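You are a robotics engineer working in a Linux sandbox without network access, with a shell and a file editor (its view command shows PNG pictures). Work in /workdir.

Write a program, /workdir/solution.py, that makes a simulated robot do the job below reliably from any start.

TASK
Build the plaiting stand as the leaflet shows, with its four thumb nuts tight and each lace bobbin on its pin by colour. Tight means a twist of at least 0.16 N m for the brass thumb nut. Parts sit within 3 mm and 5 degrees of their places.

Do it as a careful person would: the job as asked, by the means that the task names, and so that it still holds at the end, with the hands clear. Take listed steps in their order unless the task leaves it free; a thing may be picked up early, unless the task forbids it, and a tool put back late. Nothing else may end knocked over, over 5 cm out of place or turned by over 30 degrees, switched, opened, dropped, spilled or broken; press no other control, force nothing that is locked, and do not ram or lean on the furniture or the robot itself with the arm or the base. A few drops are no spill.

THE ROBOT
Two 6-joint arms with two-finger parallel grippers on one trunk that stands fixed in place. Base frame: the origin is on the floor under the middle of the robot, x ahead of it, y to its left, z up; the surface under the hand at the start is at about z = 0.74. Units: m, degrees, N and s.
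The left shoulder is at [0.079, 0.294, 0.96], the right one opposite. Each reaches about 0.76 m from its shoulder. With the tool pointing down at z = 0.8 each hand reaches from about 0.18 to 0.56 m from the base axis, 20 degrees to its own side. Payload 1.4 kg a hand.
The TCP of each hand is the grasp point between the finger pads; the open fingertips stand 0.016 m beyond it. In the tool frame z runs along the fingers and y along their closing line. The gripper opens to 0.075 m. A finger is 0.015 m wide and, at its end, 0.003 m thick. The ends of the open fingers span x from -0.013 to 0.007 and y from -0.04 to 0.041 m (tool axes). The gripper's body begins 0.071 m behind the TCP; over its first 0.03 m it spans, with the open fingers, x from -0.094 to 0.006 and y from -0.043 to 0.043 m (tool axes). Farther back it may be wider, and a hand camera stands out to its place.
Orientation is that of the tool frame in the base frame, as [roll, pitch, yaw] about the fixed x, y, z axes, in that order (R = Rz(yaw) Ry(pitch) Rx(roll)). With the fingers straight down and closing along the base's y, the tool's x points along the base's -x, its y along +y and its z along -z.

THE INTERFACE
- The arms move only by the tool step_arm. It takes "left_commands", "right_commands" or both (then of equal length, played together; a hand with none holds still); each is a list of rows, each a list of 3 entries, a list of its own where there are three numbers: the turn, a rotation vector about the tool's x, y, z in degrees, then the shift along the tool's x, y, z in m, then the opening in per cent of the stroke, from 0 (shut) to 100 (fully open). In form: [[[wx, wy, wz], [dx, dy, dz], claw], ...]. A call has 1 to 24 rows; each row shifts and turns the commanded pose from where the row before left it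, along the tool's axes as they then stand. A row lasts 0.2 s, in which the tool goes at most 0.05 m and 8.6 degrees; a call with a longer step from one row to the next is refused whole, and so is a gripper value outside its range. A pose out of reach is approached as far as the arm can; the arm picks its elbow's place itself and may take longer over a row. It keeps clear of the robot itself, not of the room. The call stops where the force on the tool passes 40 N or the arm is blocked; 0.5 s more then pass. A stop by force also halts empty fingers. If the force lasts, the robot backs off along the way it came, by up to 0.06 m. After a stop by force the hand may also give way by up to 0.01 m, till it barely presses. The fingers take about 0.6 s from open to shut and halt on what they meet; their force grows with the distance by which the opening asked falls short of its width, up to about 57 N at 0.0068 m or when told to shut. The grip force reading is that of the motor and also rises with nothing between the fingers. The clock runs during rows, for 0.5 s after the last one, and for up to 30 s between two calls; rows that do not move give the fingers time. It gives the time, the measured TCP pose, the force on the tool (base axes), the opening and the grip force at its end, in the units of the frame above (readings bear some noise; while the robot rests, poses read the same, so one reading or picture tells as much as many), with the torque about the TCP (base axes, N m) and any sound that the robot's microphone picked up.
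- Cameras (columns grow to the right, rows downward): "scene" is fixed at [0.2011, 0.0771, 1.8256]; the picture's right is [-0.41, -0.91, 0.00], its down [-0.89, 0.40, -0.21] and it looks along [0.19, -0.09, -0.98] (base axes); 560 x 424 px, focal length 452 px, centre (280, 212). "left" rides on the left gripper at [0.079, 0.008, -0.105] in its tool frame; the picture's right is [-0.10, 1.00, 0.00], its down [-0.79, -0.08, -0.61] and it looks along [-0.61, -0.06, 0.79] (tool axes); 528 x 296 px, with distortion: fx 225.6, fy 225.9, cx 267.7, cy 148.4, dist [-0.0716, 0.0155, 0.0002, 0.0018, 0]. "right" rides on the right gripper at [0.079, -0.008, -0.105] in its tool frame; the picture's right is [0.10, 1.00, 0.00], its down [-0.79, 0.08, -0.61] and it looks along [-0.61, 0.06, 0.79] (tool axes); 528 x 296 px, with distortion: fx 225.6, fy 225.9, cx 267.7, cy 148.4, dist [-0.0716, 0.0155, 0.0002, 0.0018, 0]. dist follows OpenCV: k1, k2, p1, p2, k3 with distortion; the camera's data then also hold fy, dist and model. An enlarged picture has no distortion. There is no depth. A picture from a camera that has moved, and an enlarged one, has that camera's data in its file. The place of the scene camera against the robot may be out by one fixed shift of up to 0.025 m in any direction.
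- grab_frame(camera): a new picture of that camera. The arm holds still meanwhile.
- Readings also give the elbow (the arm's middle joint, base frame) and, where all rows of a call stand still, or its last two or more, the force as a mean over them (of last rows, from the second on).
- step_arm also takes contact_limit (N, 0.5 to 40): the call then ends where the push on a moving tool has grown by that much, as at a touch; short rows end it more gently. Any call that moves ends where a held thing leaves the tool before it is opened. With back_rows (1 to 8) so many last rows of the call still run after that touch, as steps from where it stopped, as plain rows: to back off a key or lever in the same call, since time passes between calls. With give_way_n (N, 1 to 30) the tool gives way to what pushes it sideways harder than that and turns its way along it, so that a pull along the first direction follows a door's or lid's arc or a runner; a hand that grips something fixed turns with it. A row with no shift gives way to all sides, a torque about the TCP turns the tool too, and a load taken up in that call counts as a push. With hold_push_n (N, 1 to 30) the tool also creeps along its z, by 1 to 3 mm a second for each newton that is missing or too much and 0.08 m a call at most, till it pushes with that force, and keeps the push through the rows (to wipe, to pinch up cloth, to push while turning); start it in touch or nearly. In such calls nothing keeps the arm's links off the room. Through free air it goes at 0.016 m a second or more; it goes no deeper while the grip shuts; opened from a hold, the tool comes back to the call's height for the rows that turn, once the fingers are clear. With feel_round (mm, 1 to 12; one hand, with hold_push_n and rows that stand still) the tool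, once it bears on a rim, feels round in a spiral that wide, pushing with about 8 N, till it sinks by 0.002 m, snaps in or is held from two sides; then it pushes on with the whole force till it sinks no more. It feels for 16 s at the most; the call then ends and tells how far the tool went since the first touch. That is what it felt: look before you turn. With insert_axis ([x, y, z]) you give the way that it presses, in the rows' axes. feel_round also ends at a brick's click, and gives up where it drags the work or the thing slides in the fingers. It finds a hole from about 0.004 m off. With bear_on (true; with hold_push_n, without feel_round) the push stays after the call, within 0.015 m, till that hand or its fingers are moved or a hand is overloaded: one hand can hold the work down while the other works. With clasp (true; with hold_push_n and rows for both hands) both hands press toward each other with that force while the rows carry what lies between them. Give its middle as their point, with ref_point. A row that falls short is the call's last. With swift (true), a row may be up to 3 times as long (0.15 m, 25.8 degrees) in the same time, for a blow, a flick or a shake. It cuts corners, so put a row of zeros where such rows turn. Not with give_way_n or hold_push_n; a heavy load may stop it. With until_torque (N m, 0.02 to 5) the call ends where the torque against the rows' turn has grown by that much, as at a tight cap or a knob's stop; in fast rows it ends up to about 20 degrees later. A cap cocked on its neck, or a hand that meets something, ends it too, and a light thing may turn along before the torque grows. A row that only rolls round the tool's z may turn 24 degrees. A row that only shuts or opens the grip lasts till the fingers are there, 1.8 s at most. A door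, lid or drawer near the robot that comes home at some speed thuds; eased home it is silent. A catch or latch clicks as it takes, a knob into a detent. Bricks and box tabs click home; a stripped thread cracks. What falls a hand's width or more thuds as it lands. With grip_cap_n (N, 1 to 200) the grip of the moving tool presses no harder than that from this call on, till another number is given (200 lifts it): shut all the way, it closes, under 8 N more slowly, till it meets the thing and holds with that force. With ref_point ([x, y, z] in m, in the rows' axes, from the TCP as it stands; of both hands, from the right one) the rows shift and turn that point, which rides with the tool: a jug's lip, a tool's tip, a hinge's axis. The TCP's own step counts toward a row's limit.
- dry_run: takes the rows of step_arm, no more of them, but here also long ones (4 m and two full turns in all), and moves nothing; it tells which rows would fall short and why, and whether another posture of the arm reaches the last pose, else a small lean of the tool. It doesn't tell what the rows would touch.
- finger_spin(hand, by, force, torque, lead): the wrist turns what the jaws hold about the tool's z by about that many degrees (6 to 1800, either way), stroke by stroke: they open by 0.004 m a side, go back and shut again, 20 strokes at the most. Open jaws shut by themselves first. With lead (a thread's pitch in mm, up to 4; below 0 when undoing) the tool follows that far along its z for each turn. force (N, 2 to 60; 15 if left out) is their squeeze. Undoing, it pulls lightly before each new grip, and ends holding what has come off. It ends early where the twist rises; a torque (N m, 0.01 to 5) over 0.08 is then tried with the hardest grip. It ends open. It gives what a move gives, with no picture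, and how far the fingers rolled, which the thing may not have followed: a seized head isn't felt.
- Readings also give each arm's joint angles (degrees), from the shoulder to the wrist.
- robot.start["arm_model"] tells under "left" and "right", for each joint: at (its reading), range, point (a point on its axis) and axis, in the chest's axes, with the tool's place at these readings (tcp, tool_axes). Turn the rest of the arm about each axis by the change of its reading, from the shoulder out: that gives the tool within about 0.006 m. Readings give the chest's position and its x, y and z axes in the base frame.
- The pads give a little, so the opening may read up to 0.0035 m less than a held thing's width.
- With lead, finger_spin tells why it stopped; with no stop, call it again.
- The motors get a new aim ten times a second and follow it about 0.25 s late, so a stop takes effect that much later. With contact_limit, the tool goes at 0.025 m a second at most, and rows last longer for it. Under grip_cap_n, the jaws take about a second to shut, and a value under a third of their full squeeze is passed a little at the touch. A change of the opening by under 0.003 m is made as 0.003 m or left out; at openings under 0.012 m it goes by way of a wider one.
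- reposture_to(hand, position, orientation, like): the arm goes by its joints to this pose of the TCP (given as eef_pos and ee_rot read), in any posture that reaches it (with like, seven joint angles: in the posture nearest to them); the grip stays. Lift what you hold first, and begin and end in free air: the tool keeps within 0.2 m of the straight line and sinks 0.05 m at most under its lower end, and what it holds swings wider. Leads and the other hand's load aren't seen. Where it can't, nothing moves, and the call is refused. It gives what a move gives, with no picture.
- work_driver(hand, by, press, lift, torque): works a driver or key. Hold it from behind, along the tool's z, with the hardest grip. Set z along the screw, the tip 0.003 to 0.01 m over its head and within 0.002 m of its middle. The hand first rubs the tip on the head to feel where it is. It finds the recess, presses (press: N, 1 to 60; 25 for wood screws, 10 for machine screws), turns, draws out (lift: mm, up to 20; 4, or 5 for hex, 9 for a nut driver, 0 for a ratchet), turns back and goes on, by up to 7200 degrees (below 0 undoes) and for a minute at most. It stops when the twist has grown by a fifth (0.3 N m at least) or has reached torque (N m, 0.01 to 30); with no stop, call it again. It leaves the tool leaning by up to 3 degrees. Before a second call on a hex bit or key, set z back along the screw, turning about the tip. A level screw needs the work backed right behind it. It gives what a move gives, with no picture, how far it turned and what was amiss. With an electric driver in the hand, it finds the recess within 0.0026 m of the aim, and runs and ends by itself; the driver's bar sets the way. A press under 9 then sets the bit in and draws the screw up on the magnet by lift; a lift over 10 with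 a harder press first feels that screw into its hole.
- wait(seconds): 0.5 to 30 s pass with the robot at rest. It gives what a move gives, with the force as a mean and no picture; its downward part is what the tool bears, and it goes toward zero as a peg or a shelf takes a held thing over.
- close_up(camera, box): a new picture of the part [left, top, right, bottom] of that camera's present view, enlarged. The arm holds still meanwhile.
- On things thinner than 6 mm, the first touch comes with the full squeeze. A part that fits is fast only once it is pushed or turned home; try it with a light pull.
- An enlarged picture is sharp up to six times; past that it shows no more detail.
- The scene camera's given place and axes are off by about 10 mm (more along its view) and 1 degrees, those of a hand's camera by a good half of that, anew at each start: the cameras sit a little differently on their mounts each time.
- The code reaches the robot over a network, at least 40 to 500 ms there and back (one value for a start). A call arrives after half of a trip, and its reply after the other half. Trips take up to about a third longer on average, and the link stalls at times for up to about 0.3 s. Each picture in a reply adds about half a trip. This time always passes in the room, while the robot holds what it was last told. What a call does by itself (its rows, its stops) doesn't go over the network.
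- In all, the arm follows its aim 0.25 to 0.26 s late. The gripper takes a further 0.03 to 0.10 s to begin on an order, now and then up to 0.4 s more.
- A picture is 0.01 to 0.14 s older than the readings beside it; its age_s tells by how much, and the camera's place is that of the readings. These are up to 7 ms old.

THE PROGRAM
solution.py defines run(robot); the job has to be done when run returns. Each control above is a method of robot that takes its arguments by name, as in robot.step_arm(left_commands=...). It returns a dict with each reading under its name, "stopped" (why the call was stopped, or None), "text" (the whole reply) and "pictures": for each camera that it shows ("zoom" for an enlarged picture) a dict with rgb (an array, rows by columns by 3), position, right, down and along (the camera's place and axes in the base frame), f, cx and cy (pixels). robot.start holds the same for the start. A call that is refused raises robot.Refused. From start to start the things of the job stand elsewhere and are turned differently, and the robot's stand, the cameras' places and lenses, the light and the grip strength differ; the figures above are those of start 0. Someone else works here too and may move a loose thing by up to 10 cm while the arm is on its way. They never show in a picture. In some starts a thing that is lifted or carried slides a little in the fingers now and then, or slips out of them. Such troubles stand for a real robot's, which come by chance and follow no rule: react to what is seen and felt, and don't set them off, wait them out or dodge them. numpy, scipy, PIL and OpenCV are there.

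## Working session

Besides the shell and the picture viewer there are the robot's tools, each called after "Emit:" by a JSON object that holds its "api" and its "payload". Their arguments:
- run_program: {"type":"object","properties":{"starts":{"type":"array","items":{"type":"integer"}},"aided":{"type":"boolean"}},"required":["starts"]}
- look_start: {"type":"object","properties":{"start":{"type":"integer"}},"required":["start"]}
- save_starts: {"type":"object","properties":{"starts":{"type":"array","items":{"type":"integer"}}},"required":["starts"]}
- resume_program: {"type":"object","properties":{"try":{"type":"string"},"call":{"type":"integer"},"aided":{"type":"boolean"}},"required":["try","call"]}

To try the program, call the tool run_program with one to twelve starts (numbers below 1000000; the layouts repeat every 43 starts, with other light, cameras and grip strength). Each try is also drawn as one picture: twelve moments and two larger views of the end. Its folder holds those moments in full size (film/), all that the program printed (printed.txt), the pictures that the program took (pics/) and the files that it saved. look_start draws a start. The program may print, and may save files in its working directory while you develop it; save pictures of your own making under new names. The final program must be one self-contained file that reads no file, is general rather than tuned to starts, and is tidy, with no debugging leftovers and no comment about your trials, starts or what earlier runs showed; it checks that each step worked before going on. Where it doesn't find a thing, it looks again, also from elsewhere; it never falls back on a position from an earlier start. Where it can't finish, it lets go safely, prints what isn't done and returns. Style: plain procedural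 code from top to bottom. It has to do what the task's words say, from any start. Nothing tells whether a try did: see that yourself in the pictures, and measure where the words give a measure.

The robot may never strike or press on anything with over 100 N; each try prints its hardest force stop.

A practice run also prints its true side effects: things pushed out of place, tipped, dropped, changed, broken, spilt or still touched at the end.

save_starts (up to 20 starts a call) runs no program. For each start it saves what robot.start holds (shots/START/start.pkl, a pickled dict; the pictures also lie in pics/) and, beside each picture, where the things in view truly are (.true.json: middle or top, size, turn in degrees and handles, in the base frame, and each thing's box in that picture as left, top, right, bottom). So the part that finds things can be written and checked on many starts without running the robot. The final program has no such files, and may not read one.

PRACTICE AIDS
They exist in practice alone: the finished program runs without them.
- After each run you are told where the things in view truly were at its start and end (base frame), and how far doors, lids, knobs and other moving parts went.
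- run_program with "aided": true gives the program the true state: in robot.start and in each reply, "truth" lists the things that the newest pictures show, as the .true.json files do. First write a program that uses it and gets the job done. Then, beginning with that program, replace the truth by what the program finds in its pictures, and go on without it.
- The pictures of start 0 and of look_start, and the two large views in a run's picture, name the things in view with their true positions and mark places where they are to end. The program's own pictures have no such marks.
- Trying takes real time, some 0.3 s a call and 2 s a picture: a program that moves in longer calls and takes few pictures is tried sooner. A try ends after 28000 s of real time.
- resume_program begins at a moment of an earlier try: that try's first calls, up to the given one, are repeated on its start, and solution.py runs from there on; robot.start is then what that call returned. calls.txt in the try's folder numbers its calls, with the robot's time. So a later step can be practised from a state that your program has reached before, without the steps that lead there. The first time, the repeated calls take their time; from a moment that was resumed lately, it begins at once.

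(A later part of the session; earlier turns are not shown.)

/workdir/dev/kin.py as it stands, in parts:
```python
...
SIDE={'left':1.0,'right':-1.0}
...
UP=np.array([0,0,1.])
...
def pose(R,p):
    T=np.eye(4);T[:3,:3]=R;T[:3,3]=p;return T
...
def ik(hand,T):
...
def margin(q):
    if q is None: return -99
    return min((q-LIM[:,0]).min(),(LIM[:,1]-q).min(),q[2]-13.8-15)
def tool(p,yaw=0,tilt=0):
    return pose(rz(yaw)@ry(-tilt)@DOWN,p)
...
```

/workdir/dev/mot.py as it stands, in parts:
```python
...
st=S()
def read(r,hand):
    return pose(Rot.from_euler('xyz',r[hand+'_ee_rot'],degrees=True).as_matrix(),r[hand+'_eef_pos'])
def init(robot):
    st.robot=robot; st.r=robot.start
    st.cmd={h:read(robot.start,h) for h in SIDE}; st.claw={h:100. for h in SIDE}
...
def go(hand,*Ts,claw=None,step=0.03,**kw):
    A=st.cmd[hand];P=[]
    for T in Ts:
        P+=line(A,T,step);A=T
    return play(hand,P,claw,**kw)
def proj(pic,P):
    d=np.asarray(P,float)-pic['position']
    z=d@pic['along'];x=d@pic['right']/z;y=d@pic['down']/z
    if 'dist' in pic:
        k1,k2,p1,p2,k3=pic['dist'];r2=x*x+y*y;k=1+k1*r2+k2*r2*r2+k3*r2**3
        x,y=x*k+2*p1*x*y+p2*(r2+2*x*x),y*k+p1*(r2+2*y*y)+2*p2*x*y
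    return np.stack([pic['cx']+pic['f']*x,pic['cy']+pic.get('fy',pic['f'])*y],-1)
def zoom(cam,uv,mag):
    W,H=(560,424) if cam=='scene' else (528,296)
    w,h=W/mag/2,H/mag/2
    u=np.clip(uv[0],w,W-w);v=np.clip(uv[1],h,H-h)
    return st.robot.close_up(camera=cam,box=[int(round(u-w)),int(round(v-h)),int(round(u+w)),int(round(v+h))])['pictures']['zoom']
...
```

View /tmp/a.png

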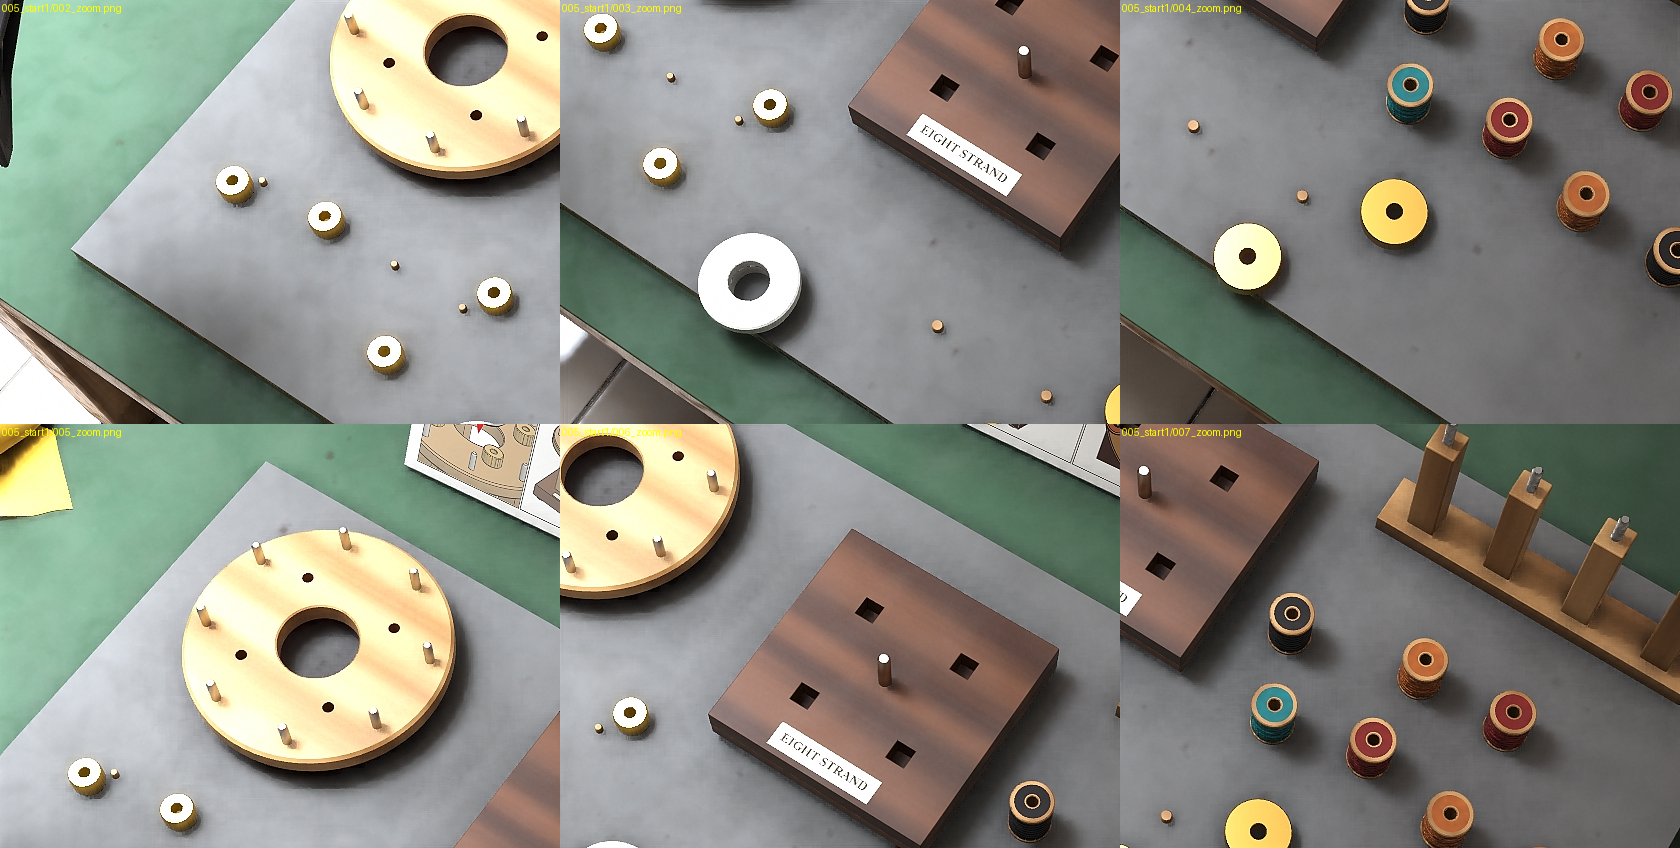

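View /tmp/b.png

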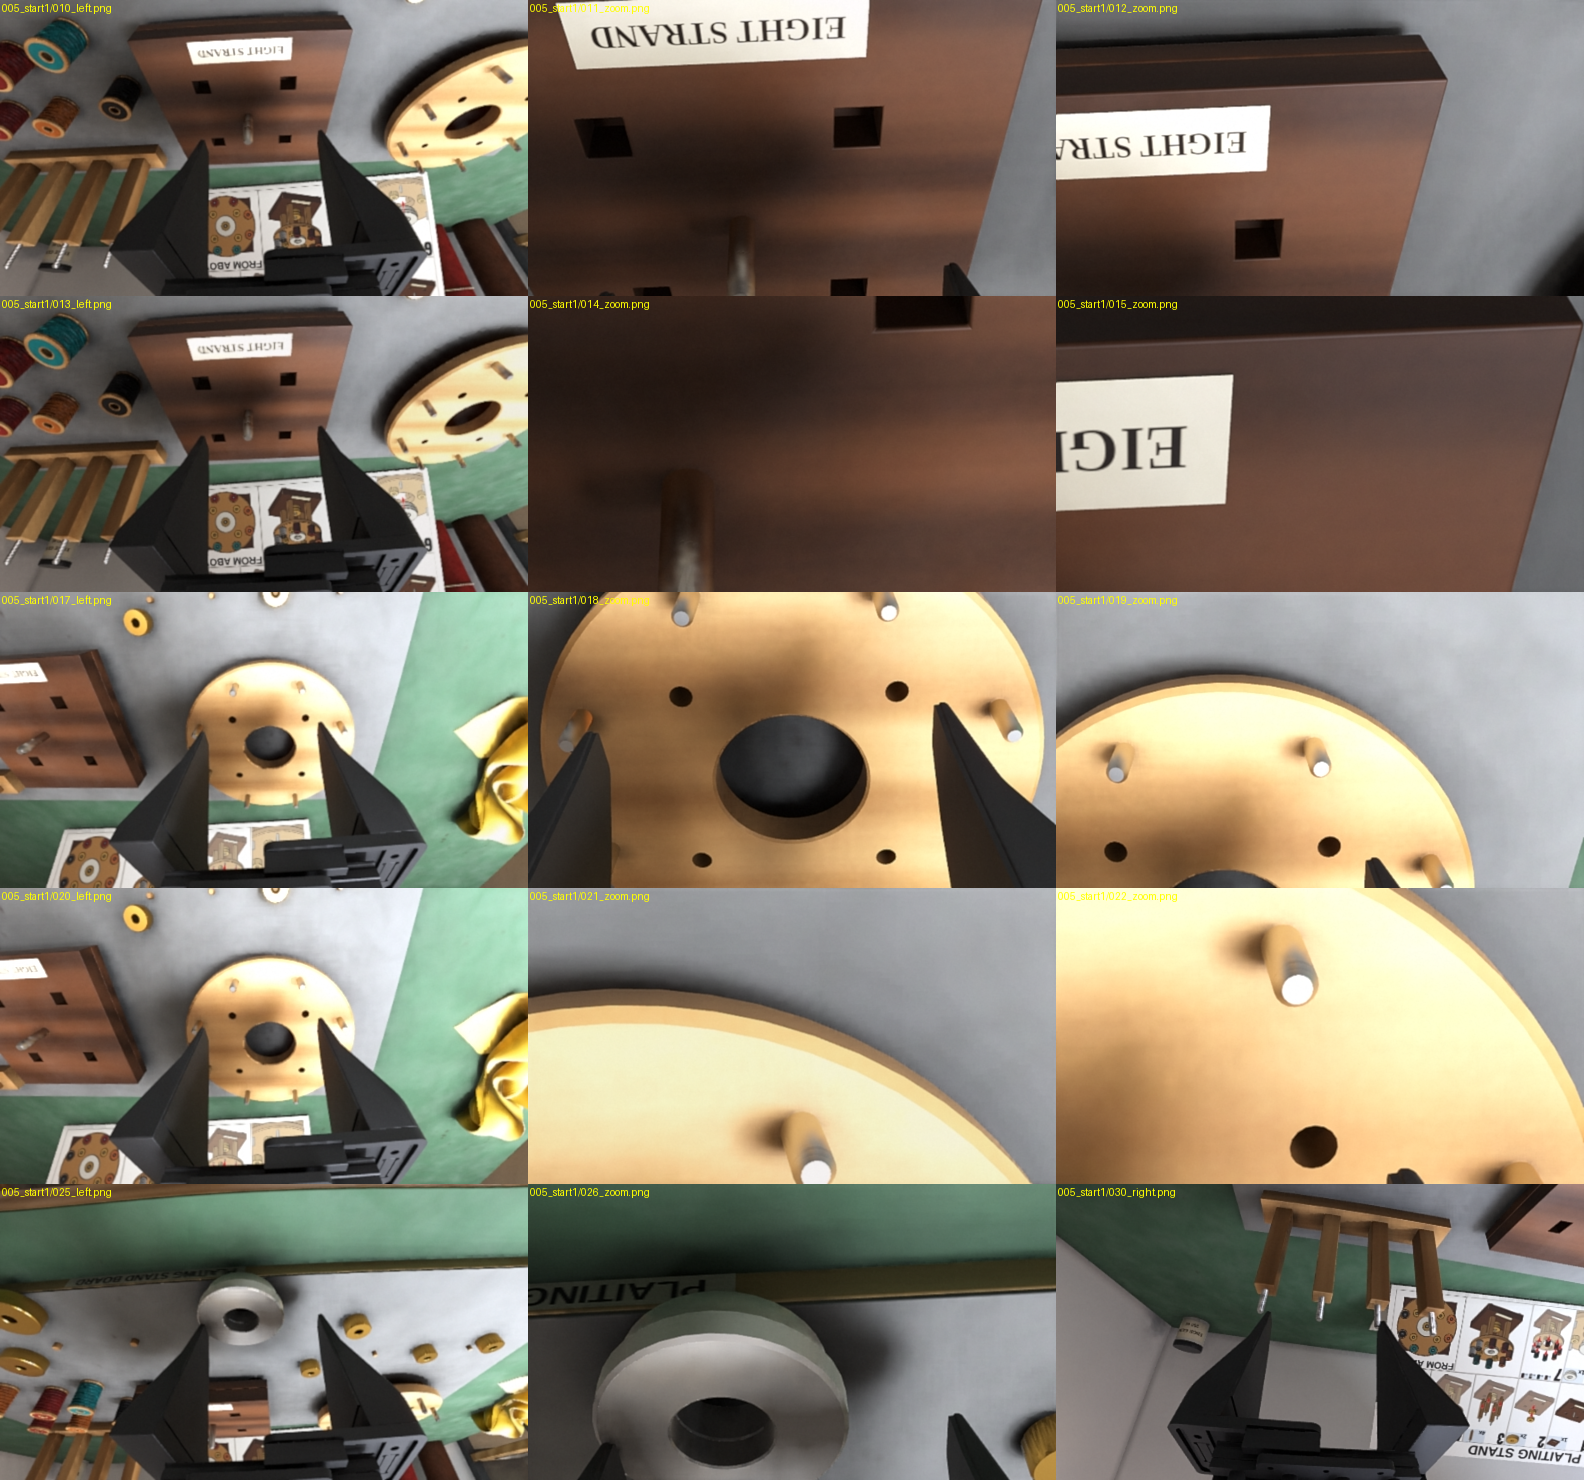

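View /tmp/c.png

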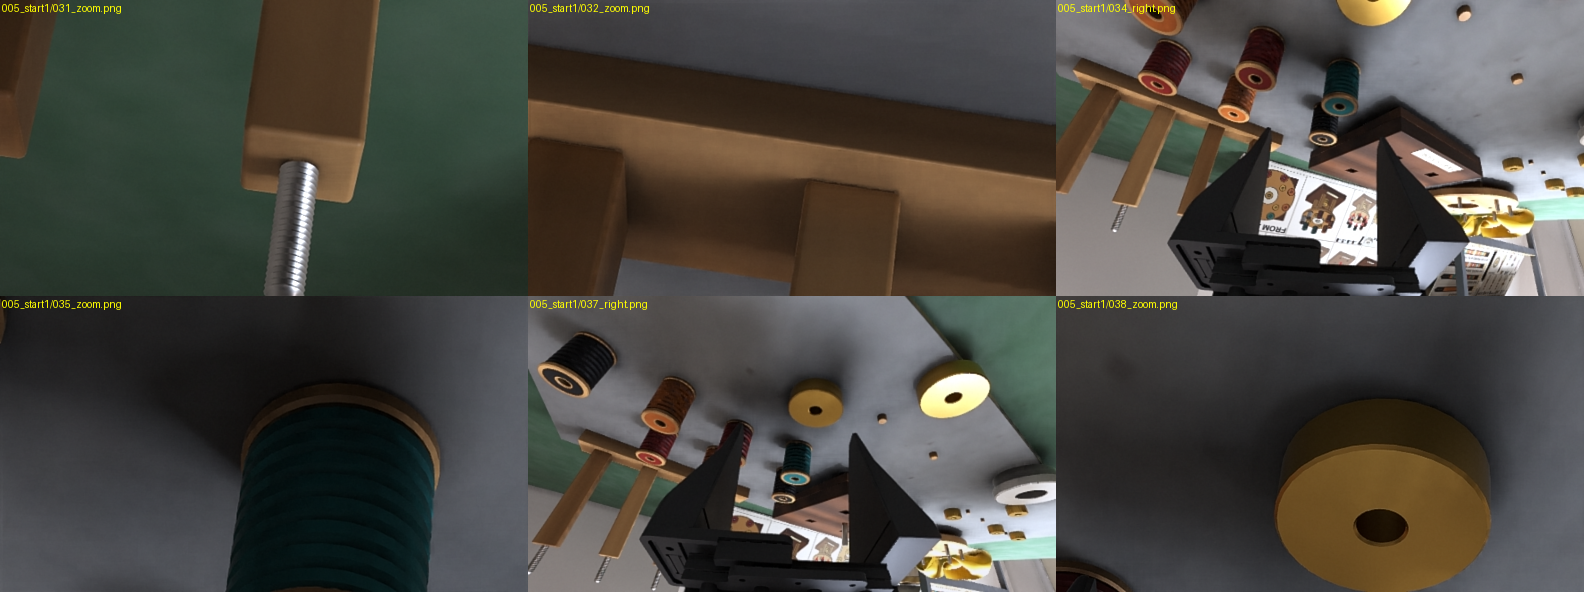

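```bash
cd /workdir/dev; cat > util.py <<'EOF'
import json,numpy as np,cv2
from PIL import Image
np.set_printoptions(precision=4,suppress=True,linewidth=200)
def load(f):
    d=json.load(open(f[:-4]+'.json'))
    p={k:(np.array(v,float) if isinstance(v,list) else v) for k,v in d.items()}
    p['rgb']=np.array(Image.open(f).convert('RGB'));return p
def save(f,im): Image.fromarray(im).save(f)
EOF
python3 - <<'EOF'
import sys; sys.path.insert(0,'/workdir/dev')
from util import *
from mot import proj
def rect(p,c,half,res):
    n=int(2*half/res)
    v,u=np.mgrid[:n,:n]
    P=np.stack([c[0]+half-(v+.5)*res,c[1]+half-(u+.5)*res,np.full(u.shape,c[2])],-1)
    uv=(proj(p,P)-0.5).astype(np.float32)
    im=cv2.remap(p['rgb'],uv[...,0],uv[...,1],cv2.INTER_CUBIC)
    for k in range(0,n,40):
        im[k,::3]=(0,255,255); im[::3,k]=(0,255,255)
    return im
a=rect(load('/workdir/runs/005_start1/pics/006_zoom.png'),[0.503,0.115,0.779],0.1,0.00025)
b=rect(load('/workdir/runs/005_start1/pics/005_zoom.png'),[0.527,0.346,0.780],0.1,0.00025)
save('/tmp/a.png',np.hstack([a,b]))
EOF
```

```text
(no output)
```

View /tmp/a.png

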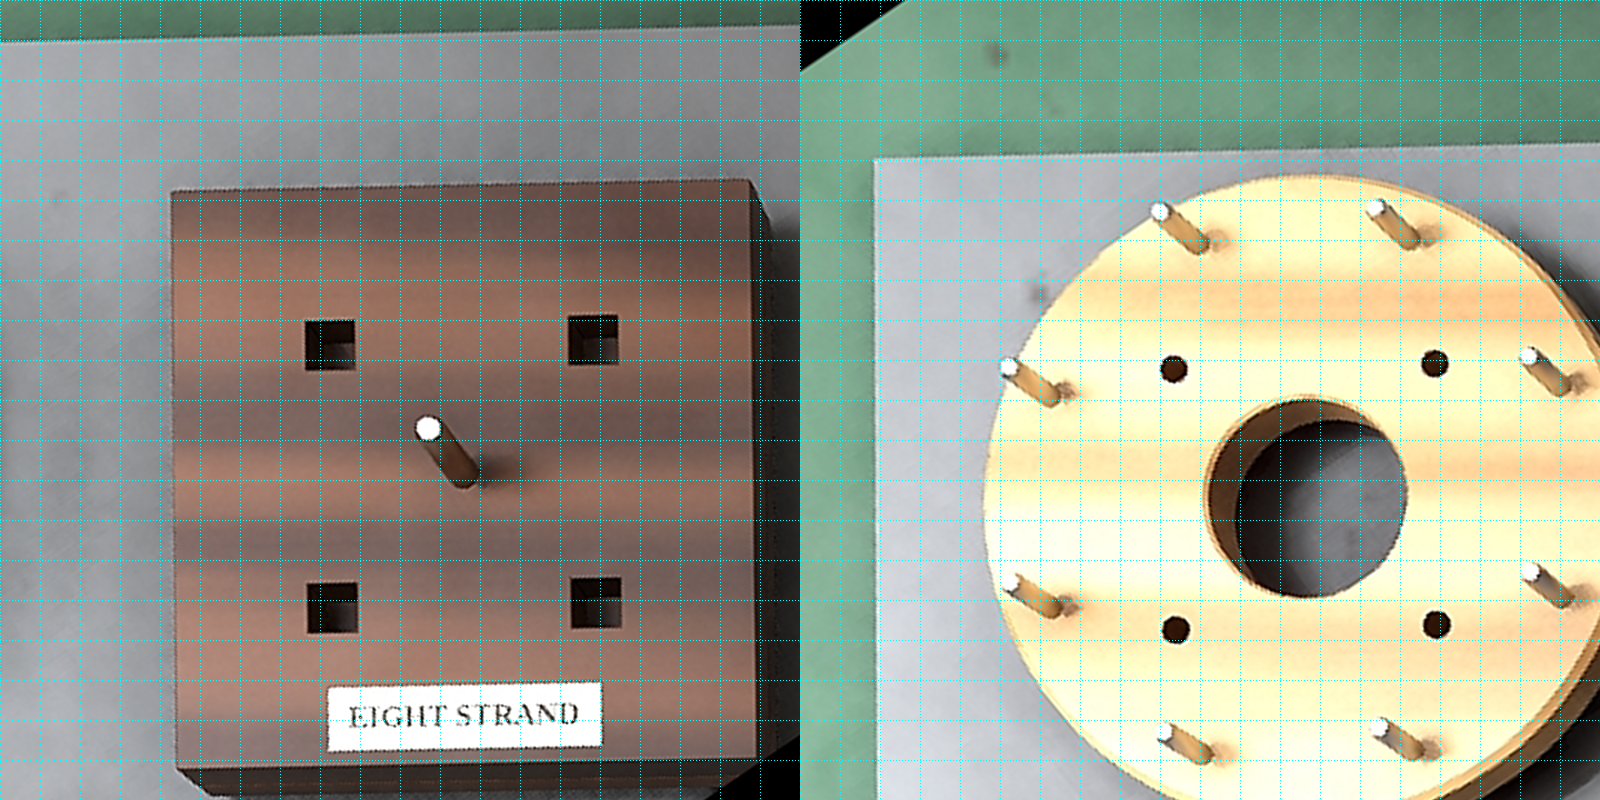

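```bash
cd /workdir/dev; cat > vis.py <<'EOF'
import numpy as np, cv2
from kin import *
MM=0.001
def inv(T):
    return pose(T[:3,:3].T,-T[:3,:3].T@T[:3,3])
def act(T,P):
    return np.asarray(P,float)@T[:3,:3].T+T[:3,3]
def turn(w): return cv2.Rodrigues(np.asarray(w,float))[0]
def rotvec(R): return Rot.from_matrix(R).as_rotvec()
def nudge(T,d):
    return pose(turn(d[3:])@T[:3,:3],T[:3,3]+d[:3])
def gap(A,B):
    return np.r_[A[:3,3]-B[:3,3],rotvec(A[:3,:3]@B[:3,:3].T)]
def campose(p):
    u,_,v=np.linalg.svd(np.column_stack([p['right'],p['down'],p['along']]))
    return pose(u@v,p['position'])
def prep(p,C=None):
    img=p['rgb'].astype(np.float32)
    return dict(img=img,f=p['f'],c=np.array([p['cx'],p['cy']])-0.5,C=campose(p) if C is None else C,masks=[])
def pixels(pic,P):
    Q=act(inv(pic['C']),P)
    return Q[...,:2]/np.maximum(Q[...,2:],1e-3)*pic['f']+pic['c']
def sample(img,uv):
    uv=np.asarray(uv,np.float32);sh=uv.shape[:-1]
    flat=uv.reshape(-1,2);n=len(flat);pad=(-n)%256
    m=np.vstack([flat,np.zeros((pad,2),np.float32)]).reshape(-1,256,2)
    out=cv2.remap(img,m,None,cv2.INTER_LINEAR,borderMode=cv2.BORDER_REPLICATE)
    return out.reshape(n+pad,-1)[:n].reshape(*sh,-1)
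# primitives, in mm
def ring(r,z,x=0,y=0,w=1): return [('ring',w,x*MM,y*MM,z*MM,r*MM)]
def rod(r,z0,z1,x=0,y=0,w=1): return [('rod',w,x*MM,y*MM,z0*MM,z1*MM,r*MM)]
def seg(a,b,w=1): return [('seg',w,np.array(a)*MM,np.array(b)*MM)]
def rect(hx,hy,z,x=0,y=0,w=1):
    c=[(x+hx,y+hy,z),(x-hx,y+hy,z),(x-hx,y-hy,z),(x+hx,y-hy,z)]
    return sum((seg(c[i],c[i-1],w) for i in range(4)),[])
def box(hx,hy,z0,z1,x=0,y=0): return [('box',0,x*MM,y*MM,z0*MM,z1*MM,hx*MM,hy*MM)]
def outline(model,eye,step,counts=None):
    P,D,W,I=[],[],[],[]
    for i,(kind,w,*a) in enumerate(model):
        if not w: continue
        if kind=='ring':
            x,y,z,r=a
            n=counts[i] if counts else max(10,int(2*np.pi*r/step))
            t=(np.arange(n)+.5)*2*np.pi/n;c,s=np.cos(t),np.sin(t)
            p=np.column_stack([x+r*c,y+r*s,np.full(n,z)]);d=np.column_stack([-s,c,0*t])
        elif kind=='seg':
            L=np.linalg.norm(a[1]-a[0]);n=counts[i] if counts else max(2,int(L/step))
            p=a[0]+np.outer((np.arange(n)+1)/(n+1),a[1]-a[0]);d=np.tile((a[1]-a[0])/L,(n,1))
        else:
            x,y,z0,z1,r=a
            n=counts[i]//2 if counts else max(1,int((z1-z0)/step))
            b=np.arctan2(eye[1]-y,eye[0]-x);o=np.arccos(min(1,r/max(1e-6,np.hypot(eye[0]-x,eye[1]-y))))
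            t=np.repeat([b-o,b+o],n);z=np.tile(z0+(z1-z0)*(np.arange(n)+1)/(n+1),2)
            p=np.column_stack([x+r*np.cos(t),y+r*np.sin(t),z]);d=np.tile(UP,(2*n,1))
        P.append(p);D.append(d);W.append(np.full(len(p),w));I.append(np.full(len(p),i))
    return np.vstack(P),np.vstack(D),np.concatenate(W),np.concatenate(I)
def hidden(model,eye,P,grow=-0.0003):
    out=np.zeros(len(P),bool);d=eye-P;d=np.where(np.abs(d)<1e-9,1e-9,d)
    for kind,w,*a in model:
        if kind not in('rod','box'): continue
        q=P-[a[0],a[1],0]
        t0,t1=(a[2]-grow-q[:,2])/d[:,2],(a[3]+grow-q[:,2])/d[:,2]
        lo,hi=np.maximum(np.minimum(t0,t1),0),np.minimum(np.maximum(t0,t1),1)
        if kind=='box':
            for k in(0,1):
                t0,t1=(-a[4+k]-grow-q[:,k])/d[:,k],(a[4+k]+grow-q[:,k])/d[:,k]
                lo,hi=np.maximum(lo,np.minimum(t0,t1)),np.minimum(hi,np.maximum(t0,t1))
        else:
            A=(d[:,:2]**2).sum(1);m=-(q[:,:2]*d[:,:2]).sum(1)/A
            h=np.sqrt(np.maximum(m*m-((q[:,:2]**2).sum(1)-(a[4]+grow)**2)/A,0))
            lo,hi=np.maximum(lo,m-h),np.minimum(hi,m+h)
        out|=hi>lo
    return out
def visible(model,T,pic,spacing,others=(),edge=3,full=False):
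    eye=act(inv(T),pic['C'][:3,3])
    P,D,W,I=outline(model,eye,spacing*np.linalg.norm(eye)/pic['f'])
    X=act(T,P);uv=pixels(pic,X);h,w=pic['img'].shape[:2]
    ok=(uv>edge).all(1)&(uv<[w-1-edge,h-1-edge]).all(1)
    ok[ok]=~hidden(model,eye,P[ok])
    for m,S in others:
        Si=inv(S);ok[ok]=~hidden(m,act(Si,pic['C'][:3,3]),act(Si,X[ok]),0.001)
    if pic.get('mask') is not None:
        ok[ok]=pic['mask'][uv[ok,1].astype(int),uv[ok,0].astype(int)]==0
    t=pixels(pic,X[ok]+D[ok]@T[:3,:3].T*1e-4)-uv[ok]
    n=np.column_stack([-t[:,1],t[:,0]])/(np.linalg.norm(t,axis=1)[:,None]+1e-9)
    if full: return X[ok],uv[ok],n,W[ok],I,ok
    return X[ok],uv[ok],n,W[ok]
def field(pic,blur):
    if ('field',blur) not in pic:
        g=cv2.GaussianBlur(pic['img'],(0,0),1.0)
        gx,gy=cv2.Sobel(g,-1,1,0)/8,cv2.Sobel(g,-1,0,1)/8
        xx,yy,xy=(gx*gx).sum(2),(gy*gy).sum(2),(gx*gy).sum(2)
        F=cv2.GaussianBlur(np.dstack([xx-yy,2*xy,xx+yy]),(0,0),blur)
        soft=(1.0+0.03*g.mean(2))**2
        G=F[...,:2]/(F[...,2]+soft)[...,None]
        if pic.get('mask') is not None: G[pic['mask']>0]=0
        G[[0,-1]]=0;G[:,[0,-1]]=0
        pic['field',blur]=np.ascontiguousarray(G,np.float32)
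    return pic['field',blur]
def scan(model,T,pic,shifts,blur,spacing=6,others=()):
    X,uv,n,W=visible(model,T,pic,spacing,others,edge=-1 if pic.get('mask') is not None else -60)
    if len(X)<8: return np.zeros(len(shifts))
    n2=np.column_stack([n[:,0]**2-n[:,1]**2,2*n[:,0]*n[:,1]])*(W/W.sum())[:,None]
    Q=(act(inv(pic['C']),X)[None]+(shifts@pic['C'][:3,:3])[:,None]).astype(np.float32)
    G=sample(field(pic,blur),Q[...,:2]/Q[...,2:]*pic['f']+pic['c'])
    return G.reshape(len(shifts),-1)@n2.ravel()
def grid(half,step,A=(1,0,0),B=(0,1,0)):
    a=np.arange(-int(half/step),int(half/step)+1)*step
    return (a[:,None,None]*np.array(A,float)+a[None,:,None]*np.array(B,float)).reshape(-1,3)
def find_edges(pic,uv,n,reach):
    k=np.arange(-int(reach)-3,int(reach)+4)
    t=np.column_stack([n[:,1],-n[:,0]])
    S=sample(pic['img'],uv[:,None,None]+k[None,:,None,None]*n[:,None,None]+np.array([-1.5,0,1.5])[None,None,:,None]*t[:,None,None]).mean(2)
    g=np.linalg.norm(2*(S[:,3:-1]-S[:,1:-3])+S[:,4:]-S[:,:-4],axis=2)/8
    k=k[3:-3];a,b,c=g[:,:-2],g[:,1:-1],g[:,2:]
    score=np.where((b>=a)&(b>c),b*np.exp(-1.0*(k/reach)**2),0)
    j=score.argmax(1);i=np.arange(len(j))
    a,b,c=a[i,j],b[i,j],c[i,j]
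    off=k[j]+np.clip(0.5*(a-c)/np.minimum(a-2*b+c,-1e-6),-.5,.5)
    soft=1.5+0.02*S.mean((1,2))
    return off,np.where(score[i,j]>0,b*b/(b*b+soft*soft),0)
def jacobian(pic,X,n,origin):
    Q=act(inv(pic['C']),X)
    g=np.column_stack([n,-(n*Q[:,:2]).sum(1)/Q[:,2]])*(pic['f']/Q[:,2])[:,None]@pic['C'][:3,:3].T
    return np.hstack([g,np.cross(X-origin,g)])
def fit(model,T,pics,sigma,reach=(8,5,3,2),others=(),prior=None,spacing=4):
    prior=T if prior is None else prior
    L=np.diag(1/np.asarray(sigma,float)**2) if np.ndim(sigma)==1 else sigma
    for r in reach:
        J,e,w,W0=[],[],[],[]
        for pic in pics:
            X,uv,n,W=visible(model,T,pic,spacing,others)
            if not len(X): continue
            off,s=find_edges(pic,uv,n,r)
            J.append(jacobian(pic,X,n,T[:3,3]));e.append(off);w.append(W*s);W0.append(W)
        if not J: return T,0.0,L
        J,e,w,W0=np.vstack(J),np.concatenate(e),np.concatenate(w),np.concatenate(W0)
        d=np.zeros(6);g0=gap(prior,T)
        for scale in(r,r/2,r/3,r/4,r/4):
            res=e-J@d;c=max(scale,0.7)
            ww=w/(1+(res/c)**2)**2/(2*c)**2
            H=J.T@(J*ww[:,None])+L
            d=np.linalg.solve(H,J.T@(ww*e)+L@g0)
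        T=nudge(T,d)
    res=e-J@d
    return T,float((w*np.exp(-0.5*(res/1.0)**2)).sum()/W0.sum()),H
def draw(pic,items,scale=1):
    im=cv2.resize(np.clip(pic['img'],0,255).astype(np.uint8),None,fx=scale,fy=scale,interpolation=cv2.INTER_CUBIC)
    for m,T in items:
        for u,v in visible(m,T,pic,4)[1]:
            cv2.circle(im,(int(((u+.5)*scale-.5)*16),int(((v+.5)*scale-.5)*16)),10,(0,255,255),-1,cv2.LINE_AA,4)
    return im
CORNERS=[(34,34),(-34,34),(-34,-34),(34,-34)]
FOOT=rect(74.7,74.7,-0.3,w=0.5)+box(75,75,-22,0)+rect(8,35,0,-63)+sum((rect(6.4,6.4,0,x,y) for x,y in CORNERS),[])+rod(3.5,0,36,w=0.3)
EOF
cat > /workdir/solution.py <<'EOF'
import sys; sys.path.insert(0,'/workdir/dev')
from mot import *
import time,pickle
def run(robot):
    init(robot)
    T={}
    for t in robot.start['truth']: T.setdefault(t['name'],[]).append(t)
    f=T['plaiting stand foot'][0]; foot=np.array(f['centre'])
    rng=np.random.default_rng(1); log=[]
    for hand in ('left','right'):
        n=0
        az=np.degrees(np.arctan2(foot[1]-0.3*SIDE[hand],foot[0]-0.06))
        while n<30:
            yaw=az+rng.uniform(-70,70); tilt=rng.uniform(-5,45)
            P=foot+[rng.uniform(-0.14,0.03),rng.uniform(-.1,.1),rng.uniform(0.09,0.2)]
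            X=tool(P,yaw,tilt)
            if margin(ik(hand,X))<5: continue
            cam=X[:3,:3].T@(foot-P)-[0.079,0,-0.105]
            u=cam[1]/(cam@[-.61,0,.79]);v=cam@[-.79,0,-.61]/(cam@[-.61,0,.79])
            if abs(u)>0.45 or v>-0.12 or v<-0.42: continue
            if P[1]<foot[1]-0.06 and P[2]<0.93: continue
            n+=1
            go(hand,X)
            z=zoom(hand,(268+225*u,148+225*v),1.8)
            log.append(dict(hand=hand,r={k:v for k,v in st.r.items() if k.startswith(hand)},pic=z,cmd=X))
        go(hand,tool([0.25,0.35*SIDE[hand],0.98]))
    pickle.dump(dict(log=log,foot=f),open('log.pkl','wb'))
EOF
```

```text
(no output)
```

Emit:
{"api": "run_program", "payload": {"starts": [13,17,9], "aided": true}}

```text
start 13: the program ran to its end; ended at 200 s after 122 calls; force stops 0; side effects: none; picture: runs/006_start13/film.png
truly, at the start (base frame, m): plaiting stand foot middle [0.395, 0.015, 0.784], turned -90.0 degrees; brass counterweight middle [0.211, 0.037, 0.76], turned -161.0 degrees; brass counterweight middle [0.219, -0.139, 0.76], turned 51.0 degrees; stand leg middle [0.48, -0.13, 0.823], turned -90.0 degrees; stand leg middle [0.48, -0.182, 0.823], turned -90.0 degrees; stand leg middle [0.48, -0.234, 0.823], turned -90.0 degrees; stand leg middle [0.48, -0.286, 0.823], turned -90.0 degrees; round stand top middle [0.42, 0.245, 0.784], turned -90.0 degrees; white lace guide middle [0.218, 0.126, 0.764], turned 179.0 degrees; red lace bobbin middle [0.325, -0.177, 0.771], turned -90.0 degrees; red lace bobbin middle [0.43, -0.237, 0.771], turned -49.0 degrees; black lace bobbin middle [0.391, -0.092, 0.771], turned 176.0 degrees; black lace bobbin middle [0.335, -0.372, 0.757], turned 111.0 degrees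; teal lace bobbin middle [0.42, -0.295, 0.771], turned -49.0 degrees; teal lace bobbin middle [0.344, -0.136, 0.771], turned 11.0 degrees; orange lace bobbin middle [0.325, -0.234, 0.771], turned -90.0 degrees
truly, at the end (base frame, m): plaiting stand foot middle [0.395, 0.015, 0.784], turned -90.0 degrees; brass counterweight middle [0.211, 0.037, 0.76], turned -161.0 degrees; brass counterweight middle [0.219, -0.139, 0.76], turned 51.0 degrees; stand leg middle [0.48, -0.13, 0.823], turned -90.0 degrees; stand leg middle [0.48, -0.182, 0.823], turned -90.0 degrees; stand leg middle [0.48, -0.234, 0.823], turned -90.0 degrees; stand leg middle [0.48, -0.286, 0.823], turned -90.0 degrees; round stand top middle [0.42, 0.245, 0.784], turned -90.0 degrees; white lace guide middle [0.218, 0.126, 0.764], turned 179.0 degrees; red lace bobbin middle [0.325, -0.177, 0.771], turned -90.0 degrees; red lace bobbin middle [0.43, -0.237, 0.771], turned -49.0 degrees; black lace bobbin middle [0.391, -0.092, 0.771], turned 176.0 degrees; black lace bobbin middle [0.335, -0.372, 0.757], turned 111.0 degrees; teal lace bobbin middle [0.42, -0.295, 0.771], turned -49.0 degrees; teal lace bobbin middle [0.344, -0.136, 0.771], turned 11.0 degrees; orange lace bobbin middle [0.325, -0.234, 0.771], turned -90.0 degrees

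start 17: the program ran to its end; ended at 140 s after 122 calls; force stops 0; side effects: none; picture: runs/006_start17/film.png
truly, at the start (base frame, m): plaiting stand foot middle [0.445, 0.065, 0.784], turned -90.0 degrees; brass counterweight middle [0.259, -0.048, 0.76], turned 125.0 degrees; brass counterweight middle [0.322, -0.097, 0.76], turned -17.0 degrees; stand leg middle [0.53, -0.08, 0.823], turned -90.0 degrees; stand leg middle [0.53, -0.132, 0.823], turned -90.0 degrees; stand leg middle [0.53, -0.184, 0.823], turned -90.0 degrees; stand leg middle [0.53, -0.236, 0.823], turned -90.0 degrees; round stand top middle [0.47, 0.295, 0.784], turned -90.0 degrees; white lace guide middle [0.3, 0.12, 0.764], turned -90.0 degrees; red lace bobbin middle [0.375, -0.127, 0.771], turned -90.0 degrees; red lace bobbin middle [0.445, -0.184, 0.771], turned -90.0 degrees; black lace bobbin middle [0.454, -0.054, 0.771], turned 41.0 degrees; black lace bobbin middle [0.395, -0.335, 0.757], turned 179.0 degrees; teal lace bobbin middle [0.449, -0.288, 0.771], turned 92.0 degrees; teal lace bobbin middle [0.375, -0.07, 0.771], turned -90.0 degrees; orange lace bobbin middle [0.351, -0.173, 0.771], turned 96.0 degrees
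truly, at the end (base frame, m): plaiting stand foot middle [0.445, 0.065, 0.784], turned -90.0 degrees; brass counterweight middle [0.259, -0.048, 0.76], turned 125.0 degrees; brass counterweight middle [0.322, -0.097, 0.76], turned -17.0 degrees; stand leg middle [0.53, -0.08, 0.823], turned -90.0 degrees; stand leg middle [0.53, -0.132, 0.823], turned -90.0 degrees; stand leg middle [0.53, -0.184, 0.823], turned -90.0 degrees; stand leg middle [0.53, -0.236, 0.823], turned -90.0 degrees; round stand top middle [0.47, 0.295, 0.784], turned -90.0 degrees; white lace guide middle [0.3, 0.12, 0.764], turned -90.0 degrees; red lace bobbin middle [0.375, -0.127, 0.771], turned -90.0 degrees; red lace bobbin middle [0.445, -0.184, 0.771], turned -90.0 degrees; black lace bobbin middle [0.454, -0.054, 0.771], turned 41.0 degrees; black lace bobbin middle [0.395, -0.335, 0.757], turned 179.0 degrees; teal lace bobbin middle [0.449, -0.288, 0.771], turned 92.0 degrees; teal lace bobbin middle [0.375, -0.07, 0.771], turned -90.0 degrees; orange lace bobbin middle [0.351, -0.173, 0.771], turned 96.0 degrees

start 9: the program ran to its end; ended at 141 s after 122 calls; force stops 0; side effects: none; picture: runs/006_start9/film.png
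truly, at the start (base frame, m): plaiting stand foot middle [0.395, 0.015, 0.784], turned -90.0 degrees; brass counterweight middle [0.27, -0.07, 0.76], turned 74.0 degrees; brass counterweight middle [0.227, -0.163, 0.76], turned 179.0 degrees; stand leg middle [0.48, -0.13, 0.823], turned -90.0 degrees; stand leg middle [0.48, -0.182, 0.823], turned -90.0 degrees; stand leg middle [0.48, -0.234, 0.823], turned -90.0 degrees; stand leg middle [0.48, -0.286, 0.823], turned -90.0 degrees; round stand top middle [0.42, 0.245, 0.784], turned -90.0 degrees; white lace guide middle [0.243, 0.105, 0.764], turned 72.0 degrees; red lace bobbin middle [0.325, -0.177, 0.771], turned -90.0 degrees; red lace bobbin middle [0.372, -0.253, 0.771], turned -152.0 degrees; black lace bobbin middle [0.395, -0.12, 0.771], turned -90.0 degrees; black lace bobbin middle [0.327, -0.365, 0.757], turned 97.0 degrees; teal lace bobbin middle [0.418, -0.295, 0.771], turned 74.0 degrees; teal lace bobbin middle [0.348, -0.106, 0.771], turned 178.0 degrees; orange lace bobbin middle [0.325, -0.234, 0.771], turned -90.0 degrees
truly, at the end (base frame, m): plaiting stand foot middle [0.395, 0.015, 0.784], turned -90.0 degrees; brass counterweight middle [0.27, -0.07, 0.76], turned 74.0 degrees; brass counterweight middle [0.227, -0.163, 0.76], turned 179.0 degrees; stand leg middle [0.48, -0.13, 0.823], turned -90.0 degrees; stand leg middle [0.48, -0.182, 0.823], turned -90.0 degrees; stand leg middle [0.48, -0.234, 0.823], turned -90.0 degrees; stand leg middle [0.48, -0.286, 0.823], turned -90.0 degrees; round stand top middle [0.42, 0.245, 0.784], turned -90.0 degrees; white lace guide middle [0.243, 0.105, 0.764], turned 72.0 degrees; red lace bobbin middle [0.325, -0.177, 0.771], turned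 -90.0 degrees; red lace bobbin middle [0.372, -0.253, 0.771], turned -152.0 degrees; black lace bobbin middle [0.395, -0.12, 0.771], turned -90.0 degrees; black lace bobbin middle [0.327, -0.365, 0.757], turned 97.0 degrees; teal lace bobbin middle [0.418, -0.295, 0.771], turned 74.0 degrees; teal lace bobbin middle [0.348, -0.106, 0.771], turned 178.0 degrees; orange lace bobbin middle [0.325, -0.234, 0.771], turned -90.0 degrees
```

```bash
cd /workdir/dev; cat > an1.py <<'EOF'
import pickle,sys,time
from util import *
from vis import *
from mot import read
def fmask(pic,Tt,gap_):
    m=np.zeros(pic['img'].shape[:2],np.uint8)
    for s in(1,-1):
        P=[(x,s*(gap_/2+y),z) for z,xs,ys in((0.022,(-.012,.006),(-.004,.008)),(-0.07,(-.03,.01),(-.004,.03))) for x in xs for y in ys]
        uv=pixels(pic,act(Tt,P))
        cv2.fillConvexPoly(m,cv2.convexHull(np.clip(uv,-5000,5000).astype(np.int32)),1)
    return m
for s in (13,17,9):
    D=pickle.load(open(f'/workdir/runs/006_start{s}/log.pkl','rb'))
    F=pose(np.eye(3),[*D['foot']['centre'][:2],0.779])
    ims=[];out=[]
    for e in D['log']:
        t0=time.time()
        pic=prep(e['pic']);Tt=read(e['r'],e['hand']);pic['mask']=fmask(pic,Tt,0.075)
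        C=pic['C'];d=np.linalg.norm(C[:3,3]-F[:3,3])
        best=(-1,None)
        for yaw in(-5,0,5):
          for dz in (-0.015,0,0.015):
            T=nudge(F,np.r_[C[:3,2]*dz,0,0,np.radians(yaw)])
            sh=grid(0.15*d,4*d/pic['f'],C[:3,0],C[:3,1])
            sc=scan(FOOT,T,pic,sh,3.0,spacing=10)
            if sc.max()>best[0]: best=(sc.max(),nudge(T,np.r_[sh[sc.argmax()],0,0,0]))
        T,q,H=fit(FOOT,best[1],[pic],[.02,.02,.02,.1,.1,.1],reach=(12,10,8,6,4,3,2,2))
        Ct=F@inv(T)@C
        g=gap(Ct,C)
        out.append(dict(hand=e['hand'],Tt=Tt,C=C,Ct=Ct,q=q,H=H,r=e['r'],cmd=e['cmd'],pic=e['pic'],T=T))
        if s==13 and len(out)%3==0: print(e['hand'],np.round(ik(e['hand'],Tt)),'%.2f %.2f'%(best[0],q),np.round(g[:3]*1000,1),np.round(np.degrees(g[3:]),1),'cmd err',np.round(gap(Tt,e['cmd'])[:3]*1000,1),round(time.time()-t0,2))
        ims.append(draw(pic,[(FOOT,T)]))
    print(np.round([o['q'] for o in out],2))
    pickle.dump(out,open(f'/tmp/cal{s}.pkl','wb'))
    if s==13: save('/tmp/a.png',np.vstack([np.hstack(ims[i:i+15:5]) for i in(0,16,31,46)]))
EOF
python3 an1.py
```

```text
left [ 44.   8. 113.  42. 103.  37.] 0.71 0.90 [-7.8 -2.2  0.8] [-2.3  0.6  0.9] cmd err [-2.8  0.5 -0.4] 0.07
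left [36. 28. 78. 71. 91.  2.] 0.70 0.92 [-6.4 -2.3 -0.4] [-1.6  0.5  2.2] cmd err [-8.4 15.7  0.8] 0.07
left [ 48.  19.  89.  72.  91. -23.] 0.74 0.94 [-8.5 -2.1 -1.4] [-1.   1.2  2.3] cmd err [-10.1  10.4  -2.3] 0.06
left [ 41.  11. 114.  49. 104.  69.] 0.70 0.88 [-2.7 -2.2  3.1] [-2.1  0.1  1.8] cmd err [-8.5  7.4 -3.3] 0.07
left [ 47.   3. 121.  35. 107.  40.] 0.70 0.89 [-7.8 -2.  -0.3] [-2.4  0.4  1.1] cmd err [-5.8  7.8 -3.5] 0.08
left [ 37.  36.  72.  70.  90. -61.] 0.72 0.93 [-10.6   0.9  -2.7] [-1.1  0.9  1.9] cmd err [-8.5 14.9  3.9] 0.07
left [42. 26. 94. 44. 91.  4.] 0.73 0.86 [-7.5  0.3 -1.4] [-1.8  0.9  1.5] cmd err [-4.4 15.5  2.3] 0.08
left [ 35.  -6. 127.  31.  87.  -5.] 0.68 0.89 [-9.3  0.5  0.6] [-1.9  1.   0.9] cmd err [-9.8 10.9 -5.1] 0.07
left [46. 24. 94. 52. 92. 11.] 0.73 0.90 [-6.9 -0.9 -1.5] [-1.7  0.8  1.8] cmd err [-3.6 11.   2.6] 0.08
left [34. 20. 83. 69. 95. 39.] 0.73 0.93 [-4.  -2.2  1.4] [-2.1  0.2  1.9] cmd err [-9.7 13.3 -6.6] 0.09
right [41. 35. 66. 69. 93. 16.] 0.66 0.93 [-6.   8.  -5.7] [ 1.1 -4.1 -0.1] cmd err [ 0.8 -0.7 -7.1] 0.08
right [ 55.   9. 112.  35. 106.  31.] 0.75 0.88 [-8.   7.4 -3.3] [ 2.3 -3.9 -0.5] cmd err [ 0.3  0.3 -2.4] 0.1
right [ 43.  25.  85.  66.  86. -44.] 0.76 0.91 [-9.5 12.9  0. ] [ 0.8 -4.   0.2] cmd err [-1.   0.2 -3.1] 0.09
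right [ 43.  38.  71.  64.  83. -41.] 0.70 0.88 [-7.9 10.5 -0.4] [ 0.9 -4.  -0.1] cmd err [ 1.5 -2.  -4.6] 0.09
right [38. 33. 80. 68. 90. 58.] 0.78 0.92 [-8.5  4.  -8.7] [ 0.7 -4.7  0.4] cmd err [ 0.3  0.1 -3.3] 0.12
right [ 64.  46.  58.  76. 117.  89.] 0.59 0.83 [-6.   9.4 -4.6] [ 2.1 -3.4 -0.1] cmd err [-1.2 -3.1  2.5] 0.08
right [ 36.  24.  74.  72.  82. -41.] 0.71 0.89 [-8.3 10.3  0.2] [ 0.7 -4.1  0. ] cmd err [-7.5  0.2  2.1] 0.08
right [ 48.   8. 102.  51.  81. -26.] 0.70 0.94 [-8.4  9.6 -0.4] [ 1.4 -3.9 -0.3] cmd err [ 1.7 -1.  -0.4] 0.11
right [37.  7. 98. 51. 88. -6.] 0.73 0.94 [-7.9  7.9 -1.6] [ 1.  -4.1 -0.3] cmd err [ 1.2 -0.5 -0.7] 0.1
right [ 54.  41.  54.  81. 102.  66.] 0.71 0.90 [-8.3  6.3 -7.2] [ 1.9 -4.3  0.1] cmd err [ 0.1 -1.6  2.8] 0.1
[0.89 0.86 0.9  0.93 0.91 0.92 0.85 0.89 0.94 0.88 0.89 0.88 0.91 0.87 0.89 0.9  0.93 0.93 0.9  0.84 0.86 0.93 0.86 0.89 0.9  0.89 0.9  0.92 0.89 0.93 0.94 0.92 0.93 0.63 0.88 0.88 0.92 0.93 0.91
 0.82 0.92 0.88 0.68 0.92 0.92 0.87 0.88 0.83 0.78 0.94 0.89 0.71 0.9  0.94 0.9  0.91 0.94 0.88 0.91 0.9 ]
[0.65 0.82 0.87 0.9  0.89 0.91 0.88 0.63 0.89 0.9  0.89 0.87 0.9  0.85 0.86 0.89 0.91 0.88 0.91 0.65 0.87 0.9  0.87 0.88 0.87 0.88 0.89 0.84 0.84 0.86 0.89 0.85 0.85 0.9  0.86 0.84 0.86 0.91 0.83
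 0.84 0.88 0.87 0.91 0.9  0.92 0.88 0.87 0.86 0.86 0.85 0.88 0.85 0.82 0.86 0.86 0.84 0.86 0.84 0.85 0.89]
[0.66 0.87 0.9  0.94 0.92 0.92 0.86 0.94 0.79 0.93 0.89 0.9  0.91 0.88 0.88 0.93 0.94 0.94 0.93 0.85 0.89 0.93 0.93 0.92 0.91 0.89 0.92 0.89 0.9  0.92 0.93 0.89 0.9  0.92 0.89 0.88 0.92 0.93 0.86
 0.89 0.91 0.89 0.9  0.88 0.92 0.89 0.9  0.88 0.88 0.92 0.86 0.91 0.9  0.94 0.93 0.94 0.94 0.87 0.93 0.92]
```

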